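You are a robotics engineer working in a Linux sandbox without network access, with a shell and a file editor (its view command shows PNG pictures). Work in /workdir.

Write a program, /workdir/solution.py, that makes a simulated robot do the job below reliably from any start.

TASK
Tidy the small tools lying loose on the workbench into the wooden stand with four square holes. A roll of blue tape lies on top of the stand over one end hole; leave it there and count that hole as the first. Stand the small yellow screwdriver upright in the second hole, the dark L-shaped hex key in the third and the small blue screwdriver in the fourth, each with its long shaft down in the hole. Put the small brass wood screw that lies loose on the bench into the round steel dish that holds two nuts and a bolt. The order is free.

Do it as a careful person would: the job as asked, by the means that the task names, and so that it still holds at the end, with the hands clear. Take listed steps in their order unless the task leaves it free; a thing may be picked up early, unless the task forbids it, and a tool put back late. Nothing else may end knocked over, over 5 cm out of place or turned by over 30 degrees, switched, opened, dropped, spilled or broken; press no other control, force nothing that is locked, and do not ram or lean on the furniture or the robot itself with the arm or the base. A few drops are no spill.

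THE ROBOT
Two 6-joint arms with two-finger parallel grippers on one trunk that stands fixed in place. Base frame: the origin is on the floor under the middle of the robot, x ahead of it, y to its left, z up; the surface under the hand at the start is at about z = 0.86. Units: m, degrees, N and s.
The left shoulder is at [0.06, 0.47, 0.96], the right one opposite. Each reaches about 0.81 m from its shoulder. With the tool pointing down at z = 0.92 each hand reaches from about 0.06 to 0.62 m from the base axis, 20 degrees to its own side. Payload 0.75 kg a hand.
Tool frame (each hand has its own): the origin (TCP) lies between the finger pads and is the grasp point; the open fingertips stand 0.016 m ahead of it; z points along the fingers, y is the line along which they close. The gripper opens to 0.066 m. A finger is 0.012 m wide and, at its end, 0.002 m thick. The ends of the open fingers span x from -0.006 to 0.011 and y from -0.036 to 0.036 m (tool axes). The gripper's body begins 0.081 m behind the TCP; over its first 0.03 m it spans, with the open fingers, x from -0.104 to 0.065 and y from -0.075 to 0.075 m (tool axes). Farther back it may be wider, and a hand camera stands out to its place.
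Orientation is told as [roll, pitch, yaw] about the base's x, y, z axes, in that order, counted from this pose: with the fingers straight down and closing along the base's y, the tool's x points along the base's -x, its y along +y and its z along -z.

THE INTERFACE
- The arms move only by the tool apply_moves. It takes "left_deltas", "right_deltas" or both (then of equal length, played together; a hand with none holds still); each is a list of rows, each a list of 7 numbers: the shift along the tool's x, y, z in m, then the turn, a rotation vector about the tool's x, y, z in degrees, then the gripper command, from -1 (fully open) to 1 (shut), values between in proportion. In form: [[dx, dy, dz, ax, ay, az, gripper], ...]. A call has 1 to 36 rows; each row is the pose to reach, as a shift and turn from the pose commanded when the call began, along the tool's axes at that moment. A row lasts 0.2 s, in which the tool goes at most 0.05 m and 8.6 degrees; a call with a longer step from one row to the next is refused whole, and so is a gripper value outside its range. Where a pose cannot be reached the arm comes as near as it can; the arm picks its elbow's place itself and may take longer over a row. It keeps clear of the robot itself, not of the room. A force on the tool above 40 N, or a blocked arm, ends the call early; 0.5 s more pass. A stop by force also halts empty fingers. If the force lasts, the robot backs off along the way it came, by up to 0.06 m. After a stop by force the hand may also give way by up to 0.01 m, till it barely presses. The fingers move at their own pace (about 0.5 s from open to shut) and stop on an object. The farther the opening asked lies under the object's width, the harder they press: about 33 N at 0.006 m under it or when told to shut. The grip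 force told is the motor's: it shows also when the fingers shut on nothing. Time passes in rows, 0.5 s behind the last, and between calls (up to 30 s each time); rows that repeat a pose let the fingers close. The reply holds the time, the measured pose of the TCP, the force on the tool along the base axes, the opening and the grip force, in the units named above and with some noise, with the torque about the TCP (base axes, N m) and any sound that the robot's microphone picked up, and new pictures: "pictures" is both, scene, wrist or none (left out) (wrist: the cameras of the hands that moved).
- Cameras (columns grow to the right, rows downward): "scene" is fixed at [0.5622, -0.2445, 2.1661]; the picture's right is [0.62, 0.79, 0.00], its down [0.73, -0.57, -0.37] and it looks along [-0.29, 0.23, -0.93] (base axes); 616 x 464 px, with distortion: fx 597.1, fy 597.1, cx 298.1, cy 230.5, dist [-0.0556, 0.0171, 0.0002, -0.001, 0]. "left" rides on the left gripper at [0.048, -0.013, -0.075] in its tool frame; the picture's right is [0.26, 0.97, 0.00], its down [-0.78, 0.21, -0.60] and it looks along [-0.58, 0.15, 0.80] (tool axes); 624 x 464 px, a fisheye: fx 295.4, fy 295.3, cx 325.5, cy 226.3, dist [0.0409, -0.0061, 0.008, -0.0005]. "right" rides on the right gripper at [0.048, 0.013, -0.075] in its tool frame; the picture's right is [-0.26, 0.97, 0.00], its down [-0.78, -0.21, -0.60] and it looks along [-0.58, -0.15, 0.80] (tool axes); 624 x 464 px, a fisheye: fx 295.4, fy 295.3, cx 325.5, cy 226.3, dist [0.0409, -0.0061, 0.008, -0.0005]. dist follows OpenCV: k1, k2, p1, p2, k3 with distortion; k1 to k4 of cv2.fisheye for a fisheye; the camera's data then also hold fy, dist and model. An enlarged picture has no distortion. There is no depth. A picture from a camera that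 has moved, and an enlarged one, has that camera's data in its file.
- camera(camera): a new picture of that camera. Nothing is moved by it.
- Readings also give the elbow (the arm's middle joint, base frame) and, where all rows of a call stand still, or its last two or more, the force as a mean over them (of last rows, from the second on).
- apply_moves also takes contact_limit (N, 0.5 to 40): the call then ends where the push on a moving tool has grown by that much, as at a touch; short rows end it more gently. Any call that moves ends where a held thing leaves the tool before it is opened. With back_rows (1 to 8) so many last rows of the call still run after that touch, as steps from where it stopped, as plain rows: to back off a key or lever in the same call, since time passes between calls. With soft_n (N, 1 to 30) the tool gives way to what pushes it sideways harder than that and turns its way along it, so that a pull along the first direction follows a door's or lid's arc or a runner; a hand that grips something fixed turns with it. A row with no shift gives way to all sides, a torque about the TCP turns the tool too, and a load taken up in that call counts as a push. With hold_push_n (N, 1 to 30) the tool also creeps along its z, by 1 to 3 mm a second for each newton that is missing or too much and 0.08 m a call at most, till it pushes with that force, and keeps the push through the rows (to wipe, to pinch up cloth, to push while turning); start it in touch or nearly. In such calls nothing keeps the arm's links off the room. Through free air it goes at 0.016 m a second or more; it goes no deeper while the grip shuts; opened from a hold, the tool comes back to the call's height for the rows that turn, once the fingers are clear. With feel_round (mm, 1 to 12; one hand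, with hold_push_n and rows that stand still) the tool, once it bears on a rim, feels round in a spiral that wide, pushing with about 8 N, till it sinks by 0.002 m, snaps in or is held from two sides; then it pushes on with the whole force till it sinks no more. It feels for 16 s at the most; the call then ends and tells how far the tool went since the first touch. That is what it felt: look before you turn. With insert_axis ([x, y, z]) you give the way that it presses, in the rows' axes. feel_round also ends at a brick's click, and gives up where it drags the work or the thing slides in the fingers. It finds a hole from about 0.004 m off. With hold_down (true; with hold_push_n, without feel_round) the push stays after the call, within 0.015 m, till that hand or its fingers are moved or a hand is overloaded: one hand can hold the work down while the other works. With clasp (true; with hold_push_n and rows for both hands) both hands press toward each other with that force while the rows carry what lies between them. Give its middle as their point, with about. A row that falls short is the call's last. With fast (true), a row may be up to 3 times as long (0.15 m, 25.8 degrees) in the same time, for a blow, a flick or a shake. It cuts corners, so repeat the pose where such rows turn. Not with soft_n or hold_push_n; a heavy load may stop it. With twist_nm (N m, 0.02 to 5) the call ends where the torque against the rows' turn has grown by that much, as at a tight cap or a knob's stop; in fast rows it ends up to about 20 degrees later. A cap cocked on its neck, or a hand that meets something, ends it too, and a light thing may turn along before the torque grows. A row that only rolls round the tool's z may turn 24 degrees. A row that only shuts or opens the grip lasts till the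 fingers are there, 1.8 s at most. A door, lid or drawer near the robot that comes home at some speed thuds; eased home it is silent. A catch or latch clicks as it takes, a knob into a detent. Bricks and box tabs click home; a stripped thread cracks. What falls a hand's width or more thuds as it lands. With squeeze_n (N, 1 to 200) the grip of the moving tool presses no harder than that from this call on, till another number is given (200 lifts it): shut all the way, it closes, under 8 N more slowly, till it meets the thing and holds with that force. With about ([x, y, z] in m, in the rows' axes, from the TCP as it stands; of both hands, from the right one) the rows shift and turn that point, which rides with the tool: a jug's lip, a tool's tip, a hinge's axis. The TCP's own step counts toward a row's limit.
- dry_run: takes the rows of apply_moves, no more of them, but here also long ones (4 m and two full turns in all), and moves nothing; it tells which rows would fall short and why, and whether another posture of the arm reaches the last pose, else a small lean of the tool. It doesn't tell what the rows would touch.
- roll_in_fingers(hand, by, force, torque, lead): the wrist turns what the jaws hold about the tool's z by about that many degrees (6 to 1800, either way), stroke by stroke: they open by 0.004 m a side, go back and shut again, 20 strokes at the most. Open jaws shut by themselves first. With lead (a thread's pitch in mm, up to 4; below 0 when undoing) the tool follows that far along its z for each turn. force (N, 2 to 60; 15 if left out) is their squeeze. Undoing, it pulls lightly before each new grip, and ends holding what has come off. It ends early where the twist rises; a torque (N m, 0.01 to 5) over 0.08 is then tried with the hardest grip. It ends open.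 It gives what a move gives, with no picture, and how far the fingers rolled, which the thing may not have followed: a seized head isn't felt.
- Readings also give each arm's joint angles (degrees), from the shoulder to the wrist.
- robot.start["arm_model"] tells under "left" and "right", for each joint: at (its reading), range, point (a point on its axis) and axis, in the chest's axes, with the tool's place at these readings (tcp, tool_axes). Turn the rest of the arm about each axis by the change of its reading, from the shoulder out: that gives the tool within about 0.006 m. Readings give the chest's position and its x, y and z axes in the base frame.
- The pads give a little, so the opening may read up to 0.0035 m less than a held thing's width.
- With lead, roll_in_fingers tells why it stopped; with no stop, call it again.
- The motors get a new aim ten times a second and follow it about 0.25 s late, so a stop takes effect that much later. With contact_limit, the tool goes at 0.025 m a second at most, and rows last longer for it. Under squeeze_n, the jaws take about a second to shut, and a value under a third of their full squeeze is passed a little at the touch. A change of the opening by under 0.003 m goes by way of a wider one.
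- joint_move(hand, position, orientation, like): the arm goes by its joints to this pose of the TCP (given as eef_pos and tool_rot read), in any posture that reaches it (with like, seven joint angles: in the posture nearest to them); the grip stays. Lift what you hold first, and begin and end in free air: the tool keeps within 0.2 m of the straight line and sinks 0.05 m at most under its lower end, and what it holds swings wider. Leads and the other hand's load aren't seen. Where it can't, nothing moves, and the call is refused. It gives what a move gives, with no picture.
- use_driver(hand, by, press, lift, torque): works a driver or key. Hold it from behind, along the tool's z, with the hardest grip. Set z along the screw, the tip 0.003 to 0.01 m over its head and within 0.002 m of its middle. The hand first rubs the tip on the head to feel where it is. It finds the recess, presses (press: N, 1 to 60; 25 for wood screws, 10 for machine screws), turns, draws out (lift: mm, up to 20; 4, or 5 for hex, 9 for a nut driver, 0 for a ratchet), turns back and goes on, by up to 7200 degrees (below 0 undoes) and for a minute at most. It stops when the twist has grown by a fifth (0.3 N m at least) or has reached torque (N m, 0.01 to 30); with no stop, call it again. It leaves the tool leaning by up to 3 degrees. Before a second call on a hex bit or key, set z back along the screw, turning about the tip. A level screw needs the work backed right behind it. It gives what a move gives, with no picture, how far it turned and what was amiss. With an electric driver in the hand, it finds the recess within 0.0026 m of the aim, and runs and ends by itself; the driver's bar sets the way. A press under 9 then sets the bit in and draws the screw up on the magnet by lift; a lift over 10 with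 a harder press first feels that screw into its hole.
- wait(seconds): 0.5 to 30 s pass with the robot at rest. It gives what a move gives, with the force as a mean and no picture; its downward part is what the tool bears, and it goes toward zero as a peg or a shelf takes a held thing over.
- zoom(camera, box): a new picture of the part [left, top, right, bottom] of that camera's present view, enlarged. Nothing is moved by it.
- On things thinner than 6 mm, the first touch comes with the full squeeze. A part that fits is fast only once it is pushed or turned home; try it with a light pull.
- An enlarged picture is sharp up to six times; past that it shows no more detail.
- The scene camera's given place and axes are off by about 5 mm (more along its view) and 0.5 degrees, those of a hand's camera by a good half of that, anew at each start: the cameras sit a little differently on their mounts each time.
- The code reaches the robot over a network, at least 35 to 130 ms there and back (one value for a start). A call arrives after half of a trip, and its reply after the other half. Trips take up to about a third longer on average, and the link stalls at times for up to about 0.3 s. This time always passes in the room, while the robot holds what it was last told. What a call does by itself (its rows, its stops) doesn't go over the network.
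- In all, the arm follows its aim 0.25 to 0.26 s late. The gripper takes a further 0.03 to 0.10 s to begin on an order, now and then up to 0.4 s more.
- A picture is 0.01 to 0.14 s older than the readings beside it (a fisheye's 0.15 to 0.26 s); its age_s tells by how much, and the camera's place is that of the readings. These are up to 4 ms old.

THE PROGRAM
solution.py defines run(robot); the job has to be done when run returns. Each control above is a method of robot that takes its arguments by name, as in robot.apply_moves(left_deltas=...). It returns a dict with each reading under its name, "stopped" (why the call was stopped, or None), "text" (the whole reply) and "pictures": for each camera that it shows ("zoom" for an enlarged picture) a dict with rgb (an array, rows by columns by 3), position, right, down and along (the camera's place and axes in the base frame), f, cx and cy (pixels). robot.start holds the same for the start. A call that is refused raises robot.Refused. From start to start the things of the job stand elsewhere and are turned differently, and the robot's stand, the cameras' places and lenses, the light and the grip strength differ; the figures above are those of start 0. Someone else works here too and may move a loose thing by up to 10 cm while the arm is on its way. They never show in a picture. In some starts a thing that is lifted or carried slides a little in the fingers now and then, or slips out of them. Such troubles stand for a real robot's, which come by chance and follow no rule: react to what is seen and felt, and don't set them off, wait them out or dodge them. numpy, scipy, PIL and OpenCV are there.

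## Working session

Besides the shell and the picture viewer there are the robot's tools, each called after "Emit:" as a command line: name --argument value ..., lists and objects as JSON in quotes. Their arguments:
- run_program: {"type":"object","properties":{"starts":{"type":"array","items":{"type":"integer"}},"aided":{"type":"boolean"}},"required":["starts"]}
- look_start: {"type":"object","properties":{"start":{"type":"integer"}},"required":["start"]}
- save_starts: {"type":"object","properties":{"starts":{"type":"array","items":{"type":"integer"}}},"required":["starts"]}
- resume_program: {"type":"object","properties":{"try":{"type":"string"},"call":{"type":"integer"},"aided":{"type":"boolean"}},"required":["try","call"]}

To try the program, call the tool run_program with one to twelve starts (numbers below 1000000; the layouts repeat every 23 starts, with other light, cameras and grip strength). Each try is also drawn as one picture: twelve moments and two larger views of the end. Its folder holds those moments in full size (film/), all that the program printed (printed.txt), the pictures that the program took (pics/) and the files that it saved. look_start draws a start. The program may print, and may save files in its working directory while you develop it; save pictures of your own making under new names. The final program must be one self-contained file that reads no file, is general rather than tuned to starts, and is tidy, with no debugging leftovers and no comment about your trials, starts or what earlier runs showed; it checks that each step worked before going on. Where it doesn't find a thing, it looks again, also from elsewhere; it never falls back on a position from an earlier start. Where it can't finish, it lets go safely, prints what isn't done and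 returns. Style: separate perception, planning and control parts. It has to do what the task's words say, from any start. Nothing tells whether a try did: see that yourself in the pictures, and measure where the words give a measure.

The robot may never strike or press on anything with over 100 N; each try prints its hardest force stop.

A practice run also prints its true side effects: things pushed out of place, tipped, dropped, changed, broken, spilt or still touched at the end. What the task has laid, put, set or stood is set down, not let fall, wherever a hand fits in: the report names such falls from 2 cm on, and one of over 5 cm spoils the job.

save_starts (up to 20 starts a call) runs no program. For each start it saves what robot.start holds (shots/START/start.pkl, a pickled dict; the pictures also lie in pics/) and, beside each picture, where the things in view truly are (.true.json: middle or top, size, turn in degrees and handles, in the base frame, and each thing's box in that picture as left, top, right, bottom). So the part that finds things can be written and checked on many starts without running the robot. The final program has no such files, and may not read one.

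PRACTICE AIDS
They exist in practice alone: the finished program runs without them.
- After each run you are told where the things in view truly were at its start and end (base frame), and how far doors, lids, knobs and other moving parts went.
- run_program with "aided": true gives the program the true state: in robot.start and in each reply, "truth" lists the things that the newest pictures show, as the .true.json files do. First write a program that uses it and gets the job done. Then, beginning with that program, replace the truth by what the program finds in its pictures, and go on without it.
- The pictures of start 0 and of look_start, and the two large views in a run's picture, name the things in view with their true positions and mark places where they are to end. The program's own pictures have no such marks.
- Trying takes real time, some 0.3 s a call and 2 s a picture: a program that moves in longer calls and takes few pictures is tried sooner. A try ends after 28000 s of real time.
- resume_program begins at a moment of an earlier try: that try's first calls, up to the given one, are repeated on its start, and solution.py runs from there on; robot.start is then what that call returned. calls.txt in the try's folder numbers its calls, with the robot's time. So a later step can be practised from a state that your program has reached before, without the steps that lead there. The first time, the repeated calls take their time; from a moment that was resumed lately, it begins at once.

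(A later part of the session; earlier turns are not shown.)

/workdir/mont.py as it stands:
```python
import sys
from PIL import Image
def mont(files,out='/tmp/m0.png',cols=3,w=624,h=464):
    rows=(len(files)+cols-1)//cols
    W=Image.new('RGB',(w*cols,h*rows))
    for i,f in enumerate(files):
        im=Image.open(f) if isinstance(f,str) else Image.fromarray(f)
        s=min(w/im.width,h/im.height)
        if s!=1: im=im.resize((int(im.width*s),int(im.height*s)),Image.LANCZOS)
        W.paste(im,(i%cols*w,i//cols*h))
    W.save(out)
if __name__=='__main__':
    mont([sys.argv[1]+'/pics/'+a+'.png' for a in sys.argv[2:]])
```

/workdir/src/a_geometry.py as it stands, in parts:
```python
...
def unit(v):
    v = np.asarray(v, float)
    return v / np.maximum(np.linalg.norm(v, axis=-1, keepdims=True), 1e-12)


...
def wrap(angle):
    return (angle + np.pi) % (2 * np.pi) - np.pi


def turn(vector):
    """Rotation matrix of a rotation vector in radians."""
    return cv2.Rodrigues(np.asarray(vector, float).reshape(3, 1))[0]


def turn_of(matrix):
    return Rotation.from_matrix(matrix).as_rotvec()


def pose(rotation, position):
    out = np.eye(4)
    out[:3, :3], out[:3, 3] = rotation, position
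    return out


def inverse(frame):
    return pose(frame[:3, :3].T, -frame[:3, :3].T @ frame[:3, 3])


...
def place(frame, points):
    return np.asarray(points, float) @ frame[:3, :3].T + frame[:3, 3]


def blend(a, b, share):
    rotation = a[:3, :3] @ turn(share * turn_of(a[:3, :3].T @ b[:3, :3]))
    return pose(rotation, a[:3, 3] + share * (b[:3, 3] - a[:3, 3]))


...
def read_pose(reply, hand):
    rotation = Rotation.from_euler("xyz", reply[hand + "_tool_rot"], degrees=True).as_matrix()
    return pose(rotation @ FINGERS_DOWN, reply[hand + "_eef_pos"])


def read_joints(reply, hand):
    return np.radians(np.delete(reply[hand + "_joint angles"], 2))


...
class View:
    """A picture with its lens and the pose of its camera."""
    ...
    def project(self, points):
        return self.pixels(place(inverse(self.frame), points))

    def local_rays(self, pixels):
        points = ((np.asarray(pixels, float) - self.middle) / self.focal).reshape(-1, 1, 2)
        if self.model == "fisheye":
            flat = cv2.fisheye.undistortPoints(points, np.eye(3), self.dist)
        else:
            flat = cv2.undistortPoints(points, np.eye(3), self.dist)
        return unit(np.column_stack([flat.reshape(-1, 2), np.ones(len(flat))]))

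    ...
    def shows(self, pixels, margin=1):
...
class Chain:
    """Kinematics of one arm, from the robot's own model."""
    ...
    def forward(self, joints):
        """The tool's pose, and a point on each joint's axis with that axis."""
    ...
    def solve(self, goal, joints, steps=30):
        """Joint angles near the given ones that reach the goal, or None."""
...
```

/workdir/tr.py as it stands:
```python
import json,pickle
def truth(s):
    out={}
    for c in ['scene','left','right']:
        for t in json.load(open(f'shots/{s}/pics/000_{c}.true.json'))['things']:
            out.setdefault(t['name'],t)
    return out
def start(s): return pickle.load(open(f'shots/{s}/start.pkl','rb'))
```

View /tmp/m0.png

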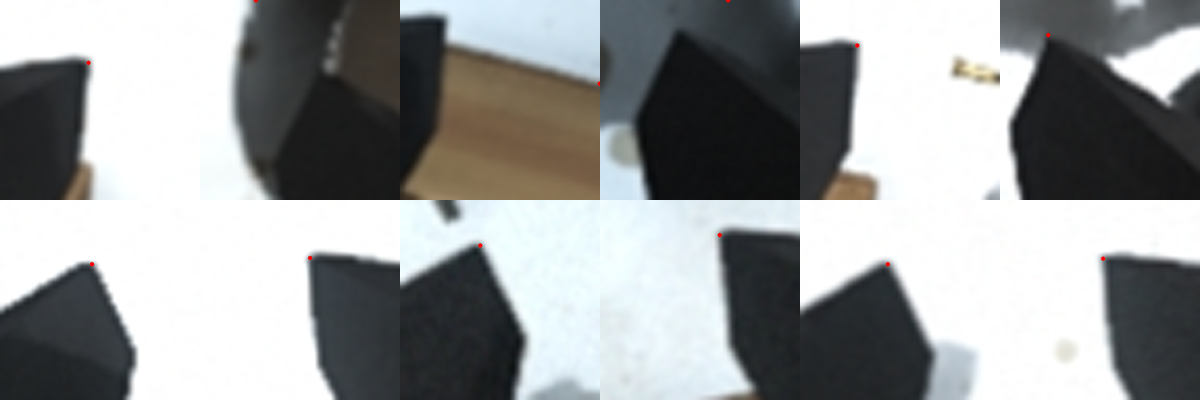

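```bash
cd /workdir; cat > src/b_calibration.py <<'E'


# ======================================================================================
# Perception: where the hands and the cameras truly are
# ======================================================================================

FINGERTIP_CORNERS = np.array([[0.0098, -0.033, 0.016], [0.0098, 0.033, 0.016]])


def small_motion(values):
    return pose(turn(values[:3]), values[3:])


def find_fingertips(views, mount):
    """Pixels of the open fingers' corners, which stay dark while the background changes."""
    brightest = np.max([view.rgb.mean(-1) for view in views], axis=0).astype(np.float32)
    half, scale, corners = 28, 6, []
    for corner in FINGERTIP_CORNERS:
        outward = corner + [0.001, -0.001 * np.sign(corner[1]), 0]
        guess, beyond = views[0].pixels(place(inverse(mount), [corner, outward]))
        patch = cv2.getRectSubPix(brightest, (2 * half, 2 * half), tuple(guess))
        patch = cv2.resize(patch, None, fx=scale, fy=scale, interpolation=cv2.INTER_CUBIC)
        labels, count = ndimage.label(patch < np.percentile(patch, [3, 70]).mean())
        if count == 0:
            return None
        rows, columns = np.nonzero(labels == 1 + np.argmax(np.bincount(labels.ravel())[1:]))
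        spots = (np.column_stack([columns, rows]) + 0.5) / scale - half
        spot = spots[np.argmax(spots @ (beyond - guess))]
        if np.abs(spot).max() > half - 1:
            return None
        corners.append(guess + spot)
    return np.array(corners)


def bench_features(view):
    """SIFT features of a view, taken from its projection onto the bench."""
    step, corner = 0.001, np.array([0.2, -0.6, BENCH_Z + 0.02])
    rows, columns = np.mgrid[:750, :1250].astype(np.float32)
    pixels = view.project(corner + step * np.dstack([rows, columns, 0 * rows])).astype(np.float32)
    flat = cv2.remap(view.rgb, pixels, None, cv2.INTER_CUBIC)
    dark = cv2.morphologyEx(np.uint8(flat.max(-1) < 75), cv2.MORPH_OPEN, np.ones((15, 15)))
    usable = cv2.erode(np.uint8(view.shows(pixels, 3) & (dark == 0)), np.ones((13, 13)))
    sift = cv2.SIFT_create(1500, contrastThreshold=0.015)
    keys, looks = sift.detectAndCompute(cv2.cvtColor(flat, cv2.COLOR_RGB2GRAY), usable)
    if len(keys) < 10:
        return None
    places = corner + step * np.array([[key.pt[1], key.pt[0], 0] for key in keys])
    return places, view.local_rays(view.project(places)), looks, np.radians([key.angle for key in keys])


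def match_views(views):
    """For each feature seen twice: the two views' numbers and the ray in each camera's frame."""
    features = [bench_features(view) for view in views]
    matcher, found = cv2.BFMatcher(), []
    for i, one in enumerate(features):
        for j, other in enumerate(features[:i]):
            if one is None or other is None or gap(views[i].frame, views[j].frame)[0] < 0.04:
                continue
            pairs = [(best.queryIdx, best.trainIdx) for best, second in matcher.knnMatch(one[2], other[2], k=2)
                     if best.distance < 0.7 * second.distance]
            pairs = [(a, b) for a, b in pairs if np.linalg.norm(one[0][a] - other[0][b]) < 0.1
                     and abs(wrap(one[3][a] - other[3][b])) < 0.4]
            if len(pairs) >= 6:
                found += [(i, j, one[1][a], other[1][b]) for a, b in pairs[::1 + len(pairs) // 80]]
    return [np.array(column) for column in zip(*found)]


class Calibration:
    """Offsets of the joints' readings and of the cameras' mounts, fitted to what the cameras see."""

    JOINTS = {"left": slice(0, 6), "right": slice(6, 12)}
    MOUNTS = {"left": slice(12, 18), "right": slice(18, 24), "scene": slice(24, 30)}
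    SPREAD = np.concatenate([np.radians([1, 1, 1, 3, 3, 3] * 2), [0.005, 0.005, 0.005, 0.003, 0.003, 0.005] * 2,
                             [0.009, 0.009, 0.009, 0.005, 0.005, 0.012]])

    def __init__(self, start):
        self.chains = {hand: Chain(start, hand) for hand in SIDE}
        self.given_mounts = {hand: inverse(read_pose(start, hand)) @ View(start["pictures"][hand]).given
                             for hand in SIDE}
        self.values = np.zeros(30)

    def offsets(self, hand):
        return self.values[self.JOINTS[hand]]

    def mount(self, hand):
        return self.given_mounts[hand] @ small_motion(self.values[self.MOUNTS[hand]])

    def correction(self, hand, joints):
        """The motion that takes a hand from where it is read to where it is."""
        chain = self.chains[hand]
        return chain.forward(joints + self.offsets(hand))[0] @ inverse(chain.forward(joints)[0])

    def camera_frame(self, camera, given, joints):
        frame = given @ small_motion(self.values[self.MOUNTS[camera]])
        return frame if camera == "scene" else self.correction(camera, joints) @ frame

    def fit(self, shots):
        """Fits to (camera, view, joints) taken with open fingers; tells whether the views then agree."""
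        matches = match_views([view for _, view, _ in shots])
        if not matches:
            return False
        first, second, first_rays, second_rays = matches
        tips = []
        for hand in SIDE:
            views = [view for camera, view, _ in shots if camera == hand]
            corners = find_fingertips(views, self.given_mounts[hand])
            if corners is not None:
                tips.append((hand, views[0], corners))

        def misses(values):
            self.values = values
            frames = np.array([self.camera_frame(camera, view.given, joints) for camera, view, joints in shots])
            a = np.einsum("nij,nj->ni", frames[first, :3, :3], first_rays)
            b = np.einsum("nij,nj->ni", frames[second, :3, :3], second_rays)
            normals = unit(np.cross(frames[second, :3, 3] - frames[first, :3, 3], a + b))
            parts = [300 * ((a - b) * normals).sum(1)]
            parts += [(view.pixels(place(inverse(self.mount(hand)), FINGERTIP_CORNERS)) - corners).ravel() / 4
                      for hand, view, corners in tips]
            return np.concatenate(parts)

        values = self.values.copy()
        trust = np.concatenate([np.full(len(first), 0.6), np.full(4 * len(tips), FINGERTIP_TRUST)])
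        for softness in (30, 20, 10, 5, 3, 2, 1, 1, 0.7, 0.5, 0.5, 0.5):
            miss = misses(values)
            weight = trust / np.sqrt(1 + (miss / softness) ** 2)
            slope = np.array([(misses(values + step) - miss) * weight / 1e-5 for step in 1e-5 * np.eye(30)]).T
            values = values - np.linalg.solve(slope.T @ slope + np.diag(self.SPREAD ** -2),
                                              slope.T @ (miss * weight) + values / self.SPREAD ** 2)
        agree = np.abs(misses(values)[:len(first)]) < 1
        cameras = np.array([camera for camera, _, _ in shots])
        shares = [agree[(cameras[first] == camera) | (cameras[second] == camera)] for camera in self.MOUNTS]
        dbg("calibration", [(len(s), round(s.mean(), 2)) for s in shares], 4 * misses(values)[len(first):].round(2))
        dbg(np.degrees(values[:12]), *[np.r_[np.degrees(values[m][:3]), 1000 * values[m][3:]] for m in self.MOUNTS.values()])
        return all(share.sum() > 150 and share.mean() > 0.5 for share in shares)
FINGERTIP_TRUST = 4.0
E
cat > src/f_control.py <<'E'


# ======================================================================================
# Control
# ======================================================================================

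FULL_OPENING = 0.066


def eased(count):
    """Shares of a way, one a row, that start and end slowly."""
    steps = np.minimum(np.minimum(np.arange(1, count + 1), np.arange(count, 0, -1)) - 0.5, 2.0)
    return np.cumsum(steps) / steps.sum()


def spaced(way, step, angle):
    """Rows along way(share) that go at most step metres and angle degrees each."""
    samples = [way(share) for share in np.linspace(0, 1, 41)]
    efforts = [max(np.divide(gap(a, b), (step, angle))) + 1e-9 for a, b in zip(samples, samples[1:])]
    spent = np.concatenate([[0], np.cumsum(efforts)])
    count = int(np.ceil(spent[-1])) + (2 if spent[-1] > 1 else 1)
    return [way(share) for share in np.interp(eased(count) * spent[-1], spent, np.linspace(0, 1, 41))]


class Rig:
    """The robot in true poses: it keeps the commanded poses and applies the calibration."""

    def __init__(self, robot):
        self.robot = robot
        self.reply = robot.start
        self.calibration = Calibration(robot.start)
        self.chains = self.calibration.chains
        self.commands = {hand: read_pose(robot.start, hand) for hand in SIDE}
        self.grips = {hand: 1 - 2 * min(self.opening(hand) / FULL_OPENING, 1) for hand in SIDE}

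    def joints(self, hand):
        return read_joints(self.reply, hand) + self.calibration.offsets(hand)

    def tool(self, hand):
        return self.calibration.correction(hand, read_joints(self.reply, hand)) @ read_pose(self.reply, hand)

    def opening(self, hand):
        return self.reply[hand + "_opening"]

    def shot(self, camera, picture):
        joints = None if camera == "scene" else read_joints(self.reply, camera)
        view = View(picture)
        view.frame = self.calibration.camera_frame(camera, view.given, joints)
        return camera, view, joints

    def look(self, camera):
        return self.shot(camera, self.robot.camera(camera=camera)["pictures"][camera])[1]

    def zoom(self, camera, whole, points):
        """An enlarged view of the part of the camera's whole view that shows the points, or None."""
        pixels = whole.project(points)
        size = np.array(whole.rgb.shape[1::-1])
        low, high = np.clip(pixels.min(0), 0, size), np.clip(pixels.max(0) + 1, 0, size)
        if (high - low).min() < 16:
            return None
        try:
            reply = self.robot.zoom(camera=camera, box=[int(v) for v in (*low, *high)])
        except self.robot.Refused:
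            return None
        return self.shot(camera, reply["pictures"]["zoom"])[1]

    def play(self, tracks, **options):
        """Plays the commanded poses of one hand or both; tells whether all were played."""
        length = max(len(track) for track in tracks.values())
        tracks = {hand: track + track[-1:] * (length - len(track)) for hand, track in tracks.items()}
        done = 0
        while done < length:
            count = min(36, length - done)
            for hand, track in tracks.items():
                angles = [gap(self.commands[hand], goal)[1] for goal in track[done:done + count]]
                count = next((i for i, angle in enumerate(angles) if angle > 120), count)
            rows = {hand + "_deltas": [self.row(hand, goal) for goal in track[done:done + count]]
                    for hand, track in tracks.items()}
            self.reply = self.robot.apply_moves(**rows, **options)
            if self.reply["stopped"] or "out of reach" in self.reply["text"]:
                dbg("STOP", [l for l in self.reply["text"].split("\n") if not l.startswith(("left_", "right_", "time_s", "chest", "left joints", "right joints"))])
                for hand, track in tracks.items():
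                    self.commands[hand] = self.stopped_at(hand, track[done:done + count])
                return False
            done += count
            for hand, track in tracks.items():
                self.commands[hand] = track[done - 1]
        return True

    def row(self, hand, goal):
        step = inverse(self.commands[hand]) @ goal
        return [float(v) for v in (*step[:3, 3], *np.degrees(turn_of(step[:3, :3])), self.grips[hand])]

    def stopped_at(self, hand, track):
        """The commanded pose after a stop: on the rows' way, as far along as the tool got."""
        now, track = read_pose(self.reply, hand), [self.commands[hand]] + track
        along = [blend(a, b, share) for a, b in zip(track, track[1:]) for share in np.linspace(0, 1, 11)]
        nearest = min(along, key=lambda goal: np.hypot(*np.divide(gap(now, goal), (0.001, 1))))
        return nearest if np.all(np.less(gap(now, nearest), (0.015, 3))) else now

    def aim(self, hand, joints):
        """The command under which the hand takes these true joint angles."""
        return self.chains[hand].forward(joints - self.calibration.offsets(hand))[0]

    def joint_track(self, hand, route, step=0.035, angle=6.5):
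        """Commanded poses that lead through the route's joint angles."""
        first = self.chains[hand].solve(self.commands[hand], read_joints(self.reply, hand))
        first = self.joints(hand) if first is None else first + self.calibration.offsets(hand)
        route = np.array([first] + list(route))
        knots = np.concatenate([[0], np.cumsum(np.abs(np.diff(route, axis=0)).max(1) + 0.05)])

        def way(share):
            return self.aim(hand, np.array([np.interp(share * knots[-1], knots, column) for column in route.T]))
        return spaced(way, step, angle)
E
cat > build.py <<'E'
import sys,glob,re
mode=sys.argv[1] if len(sys.argv)>1 else 'dev'
s=''.join(open(f).read() for f in sorted(glob.glob('/workdir/src/*.py')))
if mode=='final':
    s=''.join(l for l in s.splitlines(True) if not l.strip().startswith('dbg('))
    assert 'dbg' not in s
    open('/workdir/solution.py','w').write(s)
else:
    s+='''
np.set_printoptions(precision=3,suppress=True,linewidth=200)
def dbg(*a): print('  .',*[round(float(x),4) if isinstance(x,(float,np.floating)) else x for x in a],flush=True)
'''
    open('/workdir/dev/lib.py','w').write(s)
    if mode=='lib': sys.exit()
    if mode!='dev': s+=open(mode).read()
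    s+='''
import pickle
class Rec:
    def __init__(s,r): s.r=r;s.start=r.start;s.Refused=r.Refused;s.f=open('log.pkl','wb');pickle.dump(('start',{},r.start),s.f);s.n=0
    def __getattr__(s,name):
        def call(**k):
            s.n+=1
            try:o=getattr(s.r,name)(**k)
            except s.r.Refused as e:
                print('REFUSED',name,e);pickle.dump((name,k,str(e)),s.f);s.f.flush();raise
            pickle.dump((name,k,o),s.f);s.f.flush()
            return o
        return call
_run=run
def run(robot):
    global dbg
    r=Rec(robot);d=dbg
    dbg=lambda *a:d('[%d]'%r.n,*a)
    _run(r)
'''
    open('/workdir/solution.py','w').write(s)
E
cat > dev/exp2.py <<'E'

def attitude(yaw,pitch,roll): return turn(np.radians(yaw)*UP)@turn([0,-np.radians(pitch),0])@turn([np.radians(roll),0,0])@FINGERS_DOWN
def run(robot):
    rig=Rig(robot);shots=[rig.shot(h,robot.start['pictures'][h]) for h in SIDE]
    lag=[]
    def both(x,y,z,yaw,pitch,roll,hands=SIDE,**k):
        tr={};Q={}
        for h in hands:
            s=SIDE[h];q=rig.chains[h].solve(pose(attitude(s*yaw,pitch,s*roll),[x,s*y,z]),rig.joints(h));Q[h]=(rig.joints(h),q)
            tr[h]=rig.joint_track(h,[q]);tr[h]+=tr[h][-1:]*4
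        rig.play(tr,**k)
        for h in hands: lag.append((h,*Q[h],rig.joints(h),rig.reply[h+'_mean force'],rig.reply[h+'_wrist_torque']))
    for v in [(.30,.17,1.08,0,20,0),(.42,.17,1.06,0,0,-10),(.46,.20,1.08,-50,20,0),(.46,.24,1.07,40,10,-15),(.40,.25,1.12,0,35,0),(.36,.30,1.04,-30,30,15),(.52,.32,1.06,-90,10,0),(.50,.30,1.10,-15,15,20),(.30,.36,1.10,-40,20,-15),(.30,.26,1.04,20,0,0)]:
        both(*v,pictures='wrist');shots+=[rig.shot(h,rig.reply['pictures'][h]) for h in SIDE]
    both(.22,.68,1.16,50,10,0)
    whole=rig.look('scene')
    for x in (.31,.56):
      for y in (-.48,-.24,0,.24,.48):
        v=rig.zoom('scene',whole,[[x+a*.14,y+.03+b*.135,BENCH_Z] for a in(-1,1) for b in(-1,1)])
        if v is not None: shots.append(('scene',v,None))
    import time;t=time.time()
    print(rig.calibration.fit(shots),time.time()-t)
    R=['right']
    both(.3,.3,1.1,0,20,0,R)
    rig.grips['right']=.4
    both(.36,.22,1.05,-90,90,0,R)
    def snap():
        T=rig.tool('right');v=rig.zoom('scene',whole,place(T,[[a*.1,b*.09,c] for a in(-1,1) for b in(-1,1) for c in (.03,-.2)]));shape.append((v,T,rig.opening('right')))
    shape=[];snap()
    q=rig.joints('right');q[5]+=np.pi/2*(-1 if q[5]>0 else 1)
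    t=rig.joint_track('right',[q]);rig.play({'right':t+t[-1:]*3});snap()
    both(.3,.3,1.05,0,20,0,R)
    rng=np.random.default_rng(0)
    for base in [(.3,.3,.95,0,30,0),(.42,.05,1.1,0,60,0)]:
        both(*base,R);p=np.array(base)
        for i in range(10):
            p[:3]+=rng.normal(0,.004 if i<5 else .012,3);both(*p,R)
    pickle.dump(([(c,v.__dict__,j) for c,v,j in shots],[(v.__dict__,T,o) for v,T,o in shape],lag,rig.calibration.values),open('data.pkl','wb'))
E
python3 build.py dev/exp2.py; python3 - <<'E'
import sys;sys.path[:0]=['dev','.']
from lib import *
from tr import *
for h in SIDE:
    M=np.array([(inverse(read_pose(start(s),h))@View(start(s)['pictures'][h]).given)[:3,3] for s in range(40)]);print(M.mean(0)*1000,M.std(0)*1000)
exec(open('dev/exp2.py').read().split('def run')[0])
d=start(0);ch=Chain(d,'right');q=read_joints(d,'right')
for x,y,z,yaw,pitch,roll in [(.30,.17,1.08,0,20,0),(.42,.17,1.06,0,0,-10),(.46,.20,1.08,-50,20,0),(.46,.24,1.07,40,10,-15),(.40,.25,1.12,0,35,0),(.36,.30,1.04,-30,30,15),(.52,.32,1.06,-90,10,0),(.50,.30,1.10,-15,15,20),(.30,.36,1.10,-40,20,-15),(.30,.26,1.04,20,0,0),(.22,.68,1.16,50,10,0),(.3,.3,1.1,0,20,0),(.36,.22,1.05,-90,90,0),(.3,.3,1.1,0,20,0),(.42,.05,1.1,0,60,0)]:
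    r=ch.solve(pose(attitude(-yaw,pitch,-roll),[x,-y,z]),q);print(None if r is None else np.degrees(r).round());q=q if r is None else r
E
```

```text
[ 48.31  -12.933 -74.714] [0.564 0.59  0.337]
[ 47.973  12.9   -74.262] [0.608 0.793 0.167]
[ 60.  -3.  92. -17.  81.  61.]
[36. 18. 66.  8. 90. 37.]
[ 31.  12.  73.   6.  76. -19.]
[32.  8. 80. -5. 75. 71.]
[ 44.  -8.  95. -25.  69.  48.]
[ 41. -19. 120. -25.  55.  25.]
[ 14.  24.  56.  10.  97. -75.]
[ 31.  16.  64. -23.  91.  16.]
[  7. -25. 111.  23.  86. -35.]
[ 41.  -7. 102.   0.  85.  61.]
[-53. -22.  93.   1.  99.  -3.]
[ 45. -22. 107. -14.  81.  45.]
[   9.    5.  128.   96.   83. -133.]
[ 45. -22. 107. -14.  81.  45.]
[ 66.  20.  73. -59.  67.  81.]
```

Emit:
run_program --starts '[1,19]' --aided true

```text
start 1: the program ran to its end; ended at 119 s after 50 calls; force stops 0; side effects: none; picture: runs/005_start1/film.png
truly, at the start (base frame, m): blue screwdriver middle [0.309, -0.34, 0.868], turned 88.0 degrees; fourth hole of the tool stand top [0.5, -0.076, 0.872], turned -90.0 degrees; stout hex key middle [0.395, 0.104, 0.863], turned 16.0 degrees; third hole of the tool stand top [0.5, -0.009, 0.872], turned -90.0 degrees; yellow screwdriver middle [0.354, 0.209, 0.87], turned -50.0 degrees; second hole of the tool stand top [0.5, 0.058, 0.872], turned -90.0 degrees; brass wood screw middle [0.501, 0.276, 0.863], turned 144.0 degrees; steel parts dish middle [0.396, 0.443, 0.881], turned 9.0 degrees; insulating tape middle [0.5, 0.125, 0.959], turned -90.0 degrees; nut middle [0.387, 0.423, 0.878], turned 14.0 degrees; nut middle [0.414, 0.43, 0.878], turned 19.0 degrees; bolt middle [0.393, 0.465, 0.883], turned 9.0 degrees; tool stand middle [0.5, 0.03, 0.905], turned -90.0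 degrees; left screw middle [0.605, 0.095, 0.917], turned to -1080.0 degrees (shut -1080.0, open 0.0); oilstone middle [0.602, 0.33, 0.876], turned -90.0 degrees; beech block with a brass plate middle [0.605, 0.055, 0.883], turned -90.0 degrees
truly, at the end (base frame, m): blue screwdriver middle [0.309, -0.34, 0.868], turned 88.0 degrees; fourth hole of the tool stand top [0.5, -0.076, 0.872], turned -90.0 degrees; stout hex key middle [0.395, 0.104, 0.863], turned 16.0 degrees; third hole of the tool stand top [0.5, -0.009, 0.872], turned -90.0 degrees; yellow screwdriver middle [0.354, 0.209, 0.87], turned -50.0 degrees; second hole of the tool stand top [0.5, 0.058, 0.872], turned -90.0 degrees; brass wood screw middle [0.501, 0.276, 0.863], turned 144.0 degrees; steel parts dish middle [0.396, 0.443, 0.881], turned 9.0 degrees; ash tool handle middle [0.213, 0.782, 0.896], turned -78.0 degrees; big screwdriver middle [0.305, 0.692, 0.896], turned -172.0 degrees; split chisel handle middle [0.265, 0.721, 0.884], turned 6.0 degrees; tool stand middle [0.5, 0.03, 0.905], turned -90.0 degrees; nail middle [0.605, -0.13, 0.946], slid to 0.0 (shut 0.0, open 0.029); insulating tape middle [0.5, 0.125, 0.959], turned -90.0 degrees; oak chisel middle [0.338, 0.766, 0.901], turned 21.0 degrees; stubby screwdriver middle [0.241, 0.818, 0.886], turned 97.0 degrees
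truly, parts that move: left screw turns from -1080 (shut) to 0 (open) degrees: -1080 at the start, -1080 to -1080 on the way, -1080 at the end; nail slides from 0 (shut) to 29 (open) mm: 0 at the start, 0 to 0 on the way, 0 at the end; right screw turns from -1080 (shut) to 0 (open) degrees: 0 at the start, 0 to 0 on the way, 0 at the end; left screw thread slides from -8 (shut) to 0 (open) mm: -7.5 at the start, -7.5 to -7.5 on the way, -7.5 at the end; vice jaw slides from 0 (shut) to 80 (open) mm: 0 at the start, 0 to 0 on the way, 0 at the end; vice screw bar turns from 0 (shut) to 200 (open) degrees: 0 at the start, 0 to 0 on the way, 0 at the end
  . [22] calibration [(2756, np.float64(0.9)), (3560, np.float64(0.96)), (2326, np.float64(0.99))] [ 1.4  -0.56  0.88 -1.12 -4.96 -3.08 -5.08 -4.08]
  . [22] [ 0.047  0.225  0.163 -1.611  0.167  0.085 -0.736  0.062  0.035  2.894 -0.79  -1.104] [-0.22   0.115  0.078  0.226 -1.908  1.717] [ 0.122 -0.047 -0.055  0.588  0.39   0.372] [ 0.044 -0.082 -0.701  5.497 -3.657 13.119]
True 13.013940334320068

start 19: the program ran to its end; ended at 121 s after 50 calls; force stops 0; side effects: none; picture: runs/005_start19/film.png
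truly, at the start (base frame, m): blue screwdriver middle [0.334, -0.146, 0.868], turned 32.0 degrees; fourth hole of the tool stand top [0.4, -0.026, 0.872], turned -90.0 degrees; stout hex key middle [0.321, 0.187, 0.863], turned 100.0 degrees; third hole of the tool stand top [0.4, 0.041, 0.872], turned -90.0 degrees; yellow screwdriver middle [0.283, 0.351, 0.87], turned -4.0 degrees; second hole of the tool stand top [0.4, 0.108, 0.872], turned -90.0 degrees; brass wood screw middle [0.398, 0.27, 0.863], turned 66.0 degrees; steel parts dish middle [0.284, 0.513, 0.881], turned -179.0 degrees; bolt middle [0.284, 0.491, 0.883], turned -179.0 degrees; insulating tape middle [0.4, 0.175, 0.959], turned -90.0 degrees; nut middle [0.296, 0.531, 0.878], turned -174.0 degrees; nut middle [0.268, 0.529, 0.878], turned -169.0 degrees; vice jaw middle [0.203, -0.68, 0.93], slid to 0.0 (shut 0.0, open 0.08); mortar lump middle [0.464, -0.486, 0.865], turned 10.0 degrees; oilstone middle [0.502, 0.38, 0.876], turned -90.0 degrees; mortar lump middle [0.463, -0.315, 0.865], turned -40.0 degrees
truly, at the end (base frame, m): blue screwdriver middle [0.334, -0.146, 0.868], turned 32.0 degrees; stout hex key middle [0.321, 0.187, 0.863], turned 100.0 degrees; third hole of the tool stand top [0.4, 0.041, 0.872], turned -90.0 degrees; yellow screwdriver middle [0.283, 0.351, 0.87], turned -4.0 degrees; second hole of the tool stand top [0.4, 0.108, 0.872], turned -90.0 degrees; brass wood screw middle [0.398, 0.27, 0.863], turned 66.0 degrees; steel parts dish middle [0.284, 0.513, 0.881], turned -179.0 degrees; nail middle [0.505, -0.08, 0.946], slid to 0.0 (shut 0.0, open 0.029); bent pin middle [0.515, -0.138, 0.937], turned -90.0 degrees; big screwdriver middle [0.205,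 0.742, 0.896], turned -172.0 degrees; pine block middle [0.505, -0.135, 0.895], turned -90.0 degrees; long chisel middle [0.248, 0.742, 0.887], turned 180.0 degrees; right screw middle [0.505, 0.065, 0.909], turned to 0.0 degrees (shut -1080.0, open 0.0); tool stand middle [0.4, 0.08, 0.905], turned -90.0 degrees; oak chisel middle [0.238, 0.816, 0.901], turned 21.0 degrees; split chisel handle middle [0.165, 0.771, 0.884], turned 6.0 degrees
truly, parts that move: vice jaw slides from 0 (shut) to 80 (open) mm: 0 at the start, 0 to 0 on the way, 0 at the end; left screw turns from -1080 (shut) to 0 (open) degrees: -1080 at the start, -1080 to -1080 on the way, -1080 at the end; right screw turns from -1080 (shut) to 0 (open) degrees: 0 at the start, 0 to 0 on the way, 0 at the end; nail slides from 0 (shut) to 29 (open) mm: 0 at the start, 0 to 0 on the way, 0 at the end; left screw thread slides from -8 (shut) to 0 (open) mm: -7.5 at the start, -7.5 to -7.5 on the way, -7.5 at the end; vice screw bar turns from 0 (shut) to 200 (open) degrees: 0 at the start, 0 to 0 on the way, 0 at the end
  . [22] calibration [(1626, np.float64(0.88)), (3744, np.float64(0.96)), (1938, np.float64(0.98))] [ 0.12 -0.92 -0.28 -0.32 -0.44 -3.12  1.04 -2.24]
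  . [22] [-0.335 -0.04   0.03   0.486  0.922 -2.977 -0.769 -0.062  0.23   2.701  0.053  2.012] [-0.163  0.162  0.225  1.365 -0.102 -2.032] [-0.07   0.052  0.137 -2.822 -0.915 -3.926] [ 0.162 -0.118  0.414 -0.907 -0.381  3.016]
True 12.309071779251099
```

```bash
cd /workdir; cat runs/005*/printed.txt
```

```text
  . [22] calibration [(2756, np.float64(0.9)), (3560, np.float64(0.96)), (2326, np.float64(0.99))] [ 1.4  -0.56  0.88 -1.12 -4.96 -3.08 -5.08 -4.08]
  . [22] [ 0.047  0.225  0.163 -1.611  0.167  0.085 -0.736  0.062  0.035  2.894 -0.79  -1.104] [-0.22   0.115  0.078  0.226 -1.908  1.717] [ 0.122 -0.047 -0.055  0.588  0.39   0.372] [ 0.044 -0.082 -0.701  5.497 -3.657 13.119]
True 13.013940334320068
  . [22] calibration [(1626, np.float64(0.88)), (3744, np.float64(0.96)), (1938, np.float64(0.98))] [ 0.12 -0.92 -0.28 -0.32 -0.44 -3.12  1.04 -2.24]
  . [22] [-0.335 -0.04   0.03   0.486  0.922 -2.977 -0.769 -0.062  0.23   2.701  0.053  2.012] [-0.163  0.162  0.225  1.365 -0.102 -2.032] [-0.07   0.052  0.137 -2.822 -0.915 -3.926] [ 0.162 -0.118  0.414 -0.907 -0.381  3.016]
True 12.309071779251099
```

```bash
cd /workdir; cat > dev/u.py <<'E'
import sys,pickle,glob,time;sys.path[:0]=['/workdir/dev','/workdir']
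import lib
from lib import *
from tr import *
from mont import mont
def V(d):
    v=View.__new__(View);v.__dict__.update(d);return v
def log(run):
    f=open(run+'/log.pkl','rb');out=[]
    while True:
        try: out.append(pickle.load(f))
        except Exception: return out
E
python3 - <<'E'
import sys;sys.path[:0]=['dev']
from u import *
np.set_printoptions(precision=2)
shots,shape,lag,val=pickle.load(open('runs/005_start1/data.pkl','rb'))
ims=[]
for (d,T,o),ax in zip(shape,(1,0)):
    v=V(d);a,b=np.mgrid[-.12:.12:.0003,-.22:.03:.0003];P=np.zeros(a.shape+(3,));P[...,ax]=a;P[...,2]=b
    im=cv2.remap(v.rgb,v.project(place(T,P)).astype(np.float32),None,cv2.INTER_CUBIC);im=(255*(im/255)**.6).astype(np.uint8)
    print(o,unit(place(inverse(T),v.frame[:3,3])))
    for k in range(-12,13,2):
        y=int((k*.01+.12)/.0003);cv2.line(im,(0,y),(999,y),(255,0,0) if k==0 else (0,200,0),1);cv2.putText(im,str(k),(0,y),0,.5,(255,0,0),1)
    for k in range(-22,3,2):
        x=int((k*.01+.22)/.0003);cv2.line(im,(x,0),(x,999),(255,0,0) if k==0 else (0,200,0),1);cv2.putText(im,str(k),(x,15),0,.5,(255,0,0),1)
    ims.append(im)
mont(ims,cols=2,w=750,h=720)
for run in ['runs/005_start1','runs/005_start19']:
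  lag=pickle.load(open(run+'/data.pkl','rb'))[2]
  for hand in SIDE:
    E=np.degrees([q-r for h,q0,q,r,f,t in lag[:22] if h==hand]);S=np.degrees([q-q0 for h,q0,q,r,f,t in lag[:22] if h==hand])
    print(hand,*[np.array([fn(E[S[:,j]*sg>2,j]) for j in range(6)]) for fn in (np.mean,np.std) for sg in (1,-1)])
for h,q0,q,r,f,t in lag[-11:]: print(np.degrees(r-q0),np.degrees(q-r))
L=log('runs/005_start1')
print(np.array([(inverse(read_pose(o,'right'))@View(o['pictures']['right']).given)[:3,3] for n,k,o in L[:6]]).ravel()*1000)
E
```

```text
0.0195 [-0.97 -0.22  0.06]
0.0195 [-0.22  0.97  0.06]
left [-0.05  0.57  0.31 -0.01  0.11  0.08] [ 0.13 -1.2  -0.54 -0.23 -0.33  0.03] [0.16 0.27 0.19 0.19 0.23 0.23] [0.33 0.38 0.34 0.19 0.21 0.29]
right [ 0.54  0.62  0.11 -0.65  0.2   0.58] [ 0.57 -0.94 -0.85 -0.72 -0.12  0.3 ] [0.12 0.18 0.18 0.24 0.08 0.1 ] [0.68 0.38 0.26 0.22 0.31 0.66]
left [0.04 0.2  0.48 0.28 0.07 0.15] [-0.14 -1.38 -0.38  0.04 -0.46 -0.27] [0.16 0.06 0.21 0.12 0.21 0.08] [0.15 0.48 0.35 0.18 0.18 0.22]
right [-0.13  0.23  0.35  0.62  0.03 -0.06] [-0.26 -1.58 -0.3   0.28 -0.43 -0.29] [0.09 0.21 0.15 0.11 0.21 0.11] [0.35 0.38 0.21 0.14 0.28 0.35]
[ 15.   36.6 -63.1 -25.2  22.8   8.8] [-0.15  0.08 -0.71  0.1  -0.36 -0.14]
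[ 0.5  0.1 -0.1 -0.1  0.3  0.3] [-0.15 -0.19 -0.24  0.07 -0.33  0.02]
[ 0.   0.  -0.2  0.   0.  -0.1] [-0.44 -0.19 -0.3   0.19 -0.44 -0.28]
[ 0.   0.  -0.7  0.   0.5 -0.6] [-0.12 -0.36  0.05  0.33 -0.4   0.02]
[-0.1  1.2 -2.9  0.7  0.4 -1.8] [-0.44 -0.09 -0.47  0.36 -0.14 -0.21]
[-0.7  0.  -0.2  0.2 -0.2 -0.5] [-0.51 -0.24 -0.25  0.34 -0.53 -0.25]
[-0.5 -1.7  0.8  0.9  0.5 -2.5] [-0.5  -2.34  0.25  0.38 -0.1  -0.31]
[-3.5 -1.1  0.9  0.9 -2.6 -2.1] [-0.4  -2.15 -0.12  0.46 -0.12 -0.58]
[ 1.3 -1.4  0.3  0.   1.5 -0.1] [-0.03 -2.13  0.09  0.31  0.25 -0.25]
[ 1.6 -2.4  2.4 -0.1  1.5  0.7] [-0.06 -2.02  0.    0.    0.04 -0.  ]
[ 0.   1.2 -2.6  0.   0.   0. ] [-0.25  0.2  -0.83  0.05 -0.11 -0.12]
[ 48.3   13.63 -74.49  48.28  13.54 -74.35  47.93  13.41 -74.01  47.86  12.91 -74.24  48.53  13.6  -74.14  48.11  13.32 -74.39]
```

View /tmp/m0.png

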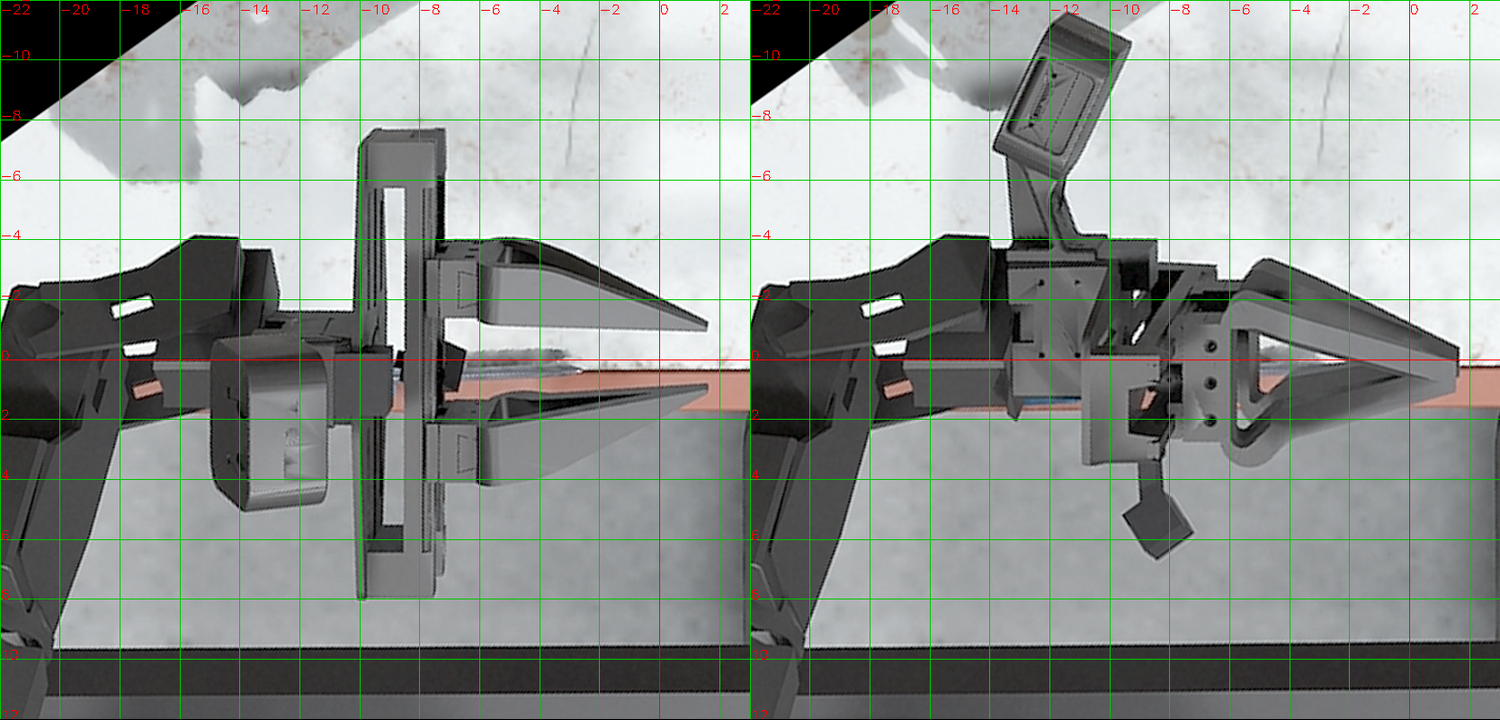

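```bash
cd /workdir; cat > src/c_detection.py <<'E'


# ======================================================================================
# Perception: the things on the bench
# ======================================================================================


def bench_white(view):
    """The colour that the white bench top has in a view."""
    colours = view.rgb[::3, ::3].reshape(-1, 3).astype(np.float32)
    top = colours.max(1)
    pale = (colours.min(1) > 0.75 * top) & (top > 0.5 * np.percentile(top, 99))
    if pale.sum() < 100:
        return np.full(3, 220, np.float32)
    unclipped = pale & (top < 248)
    cast = np.median(colours[unclipped] / top[unclipped, None], axis=0) if unclipped.sum() > 100 else np.ones(3)
    return np.float32(cast * max(np.percentile(top[pale], 80), 120))


class Sheet:
    """Views laid flat on a plane, in colours relative to the bench's white.

    Columns run along the frame's x and rows along its y.
    """

    def __init__(self, views, frame, low, high, step, hide=None):
        self.frame, self.low, self.step = frame, np.asarray(low, float), step
        columns, rows = np.maximum(np.round((high - self.low) / step).astype(int) + 1, 1)
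        points = self.points(np.dstack(np.meshgrid(np.arange(columns), np.arange(rows))))
        total, weights = np.zeros((rows, columns, 3), np.float32), np.zeros((rows, columns), np.float32)
        for view in views:
            pixels = view.project(points).astype(np.float32)
            inset = np.minimum(pixels, np.float32(view.rgb.shape[1::-1]) - pixels).min(-1)
            weight = np.float32(view.shows(pixels) * np.clip(inset, 1, 40) ** 2)
            if hide is not None:
                weight *= cv2.remap(hide, pixels, None, cv2.INTER_NEAREST) == 0
            total += cv2.remap(view.rgb, pixels, None, cv2.INTER_CUBIC) * weight[..., None] / bench_white(view)
            weights += weight
        self.seen = weights > 0
        self.rgb = total / np.maximum(weights, 1)[..., None]

    @classmethod
    def level(cls, views, middle, half, step, hide=None):
        """A level sheet round a point."""
        half = np.broadcast_to(half, 2)
        return cls(views, pose(np.eye(3), middle), -half, half, step, hide)

    def points(self, cells):
        flat = self.low + self.step * np.asarray(cells, float)
        return flat @ self.frame[:3, :2].T + self.frame[:3, 3]

    def cells(self, points):
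        return (place(inverse(self.frame), points)[..., :2] - self.low) / self.step
E
python3 build.py lib; python3 - <<'E'
import sys;sys.path[:0]=['dev']
from u import *
ims=[]
for s in (1,19):
    shots=pickle.load(open(f'runs/005_start{s}/data.pkl','rb'))[0]
    vs=[V(d) for c,d,j in shots if c=='scene'];print([int(v.focal[0]) for v in vs],vs[0].frame[:3,3])
    t=time.time();S=Sheet.level(vs,[.44,.03,.863],(.28,.63),.0007);print(time.time()-t)
    im=np.clip(S.rgb*220,0,255).astype(np.uint8)
    for n,t in truth(s).items():
        if 'centre' in t:cv2.circle(im,tuple(S.cells(np.array(t['centre'])).round().astype(int)),2,(255,0,255),-1)
    ims.append(np.ascontiguousarray(im.transpose(1,0,2)))
    views=[V(d) for c,d,j in shots];I,J,a,b=match_views(views);F=np.array([v.frame for v in views])
    a=np.einsum('nij,nj->ni',F[I,:3,:3],a);b=np.einsum('nij,nj->ni',F[J,:3,:3],b);t=F[J,:3,3]-F[I,:3,3];n=np.cross(a,b)
    P=F[I,:3,3]+a*((np.cross(t,b)*n).sum(1)/(n*n).sum(1))[:,None];ok=(np.linalg.norm(n,axis=1)>.3)&(abs((t*unit(n)).sum(1))<.001)
    print(np.histogram(P[ok,2],np.arange(.8545,.871,.001))[0])
mont(ims,cols=1,w=1800,h=800)
E
```

```text
[1631, 1723, 1823, 1906, 2001, 2170, 1680, 1689, 1776, 1864] [ 0.629 -0.166  2.297]
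1.5128154754638672
[ 0  0  1  0  1  1  0  0  3  0  2  1  8  9 19 32]
[2269, 1774, 1914, 2041, 2182, 2204, 1757, 1915, 2042, 2180] [ 0.216 -0.091  2.03 ]
1.4153921604156494
[3 0 2 3 9 5 6 2 1 2 2 0 0 0 4 7]
```

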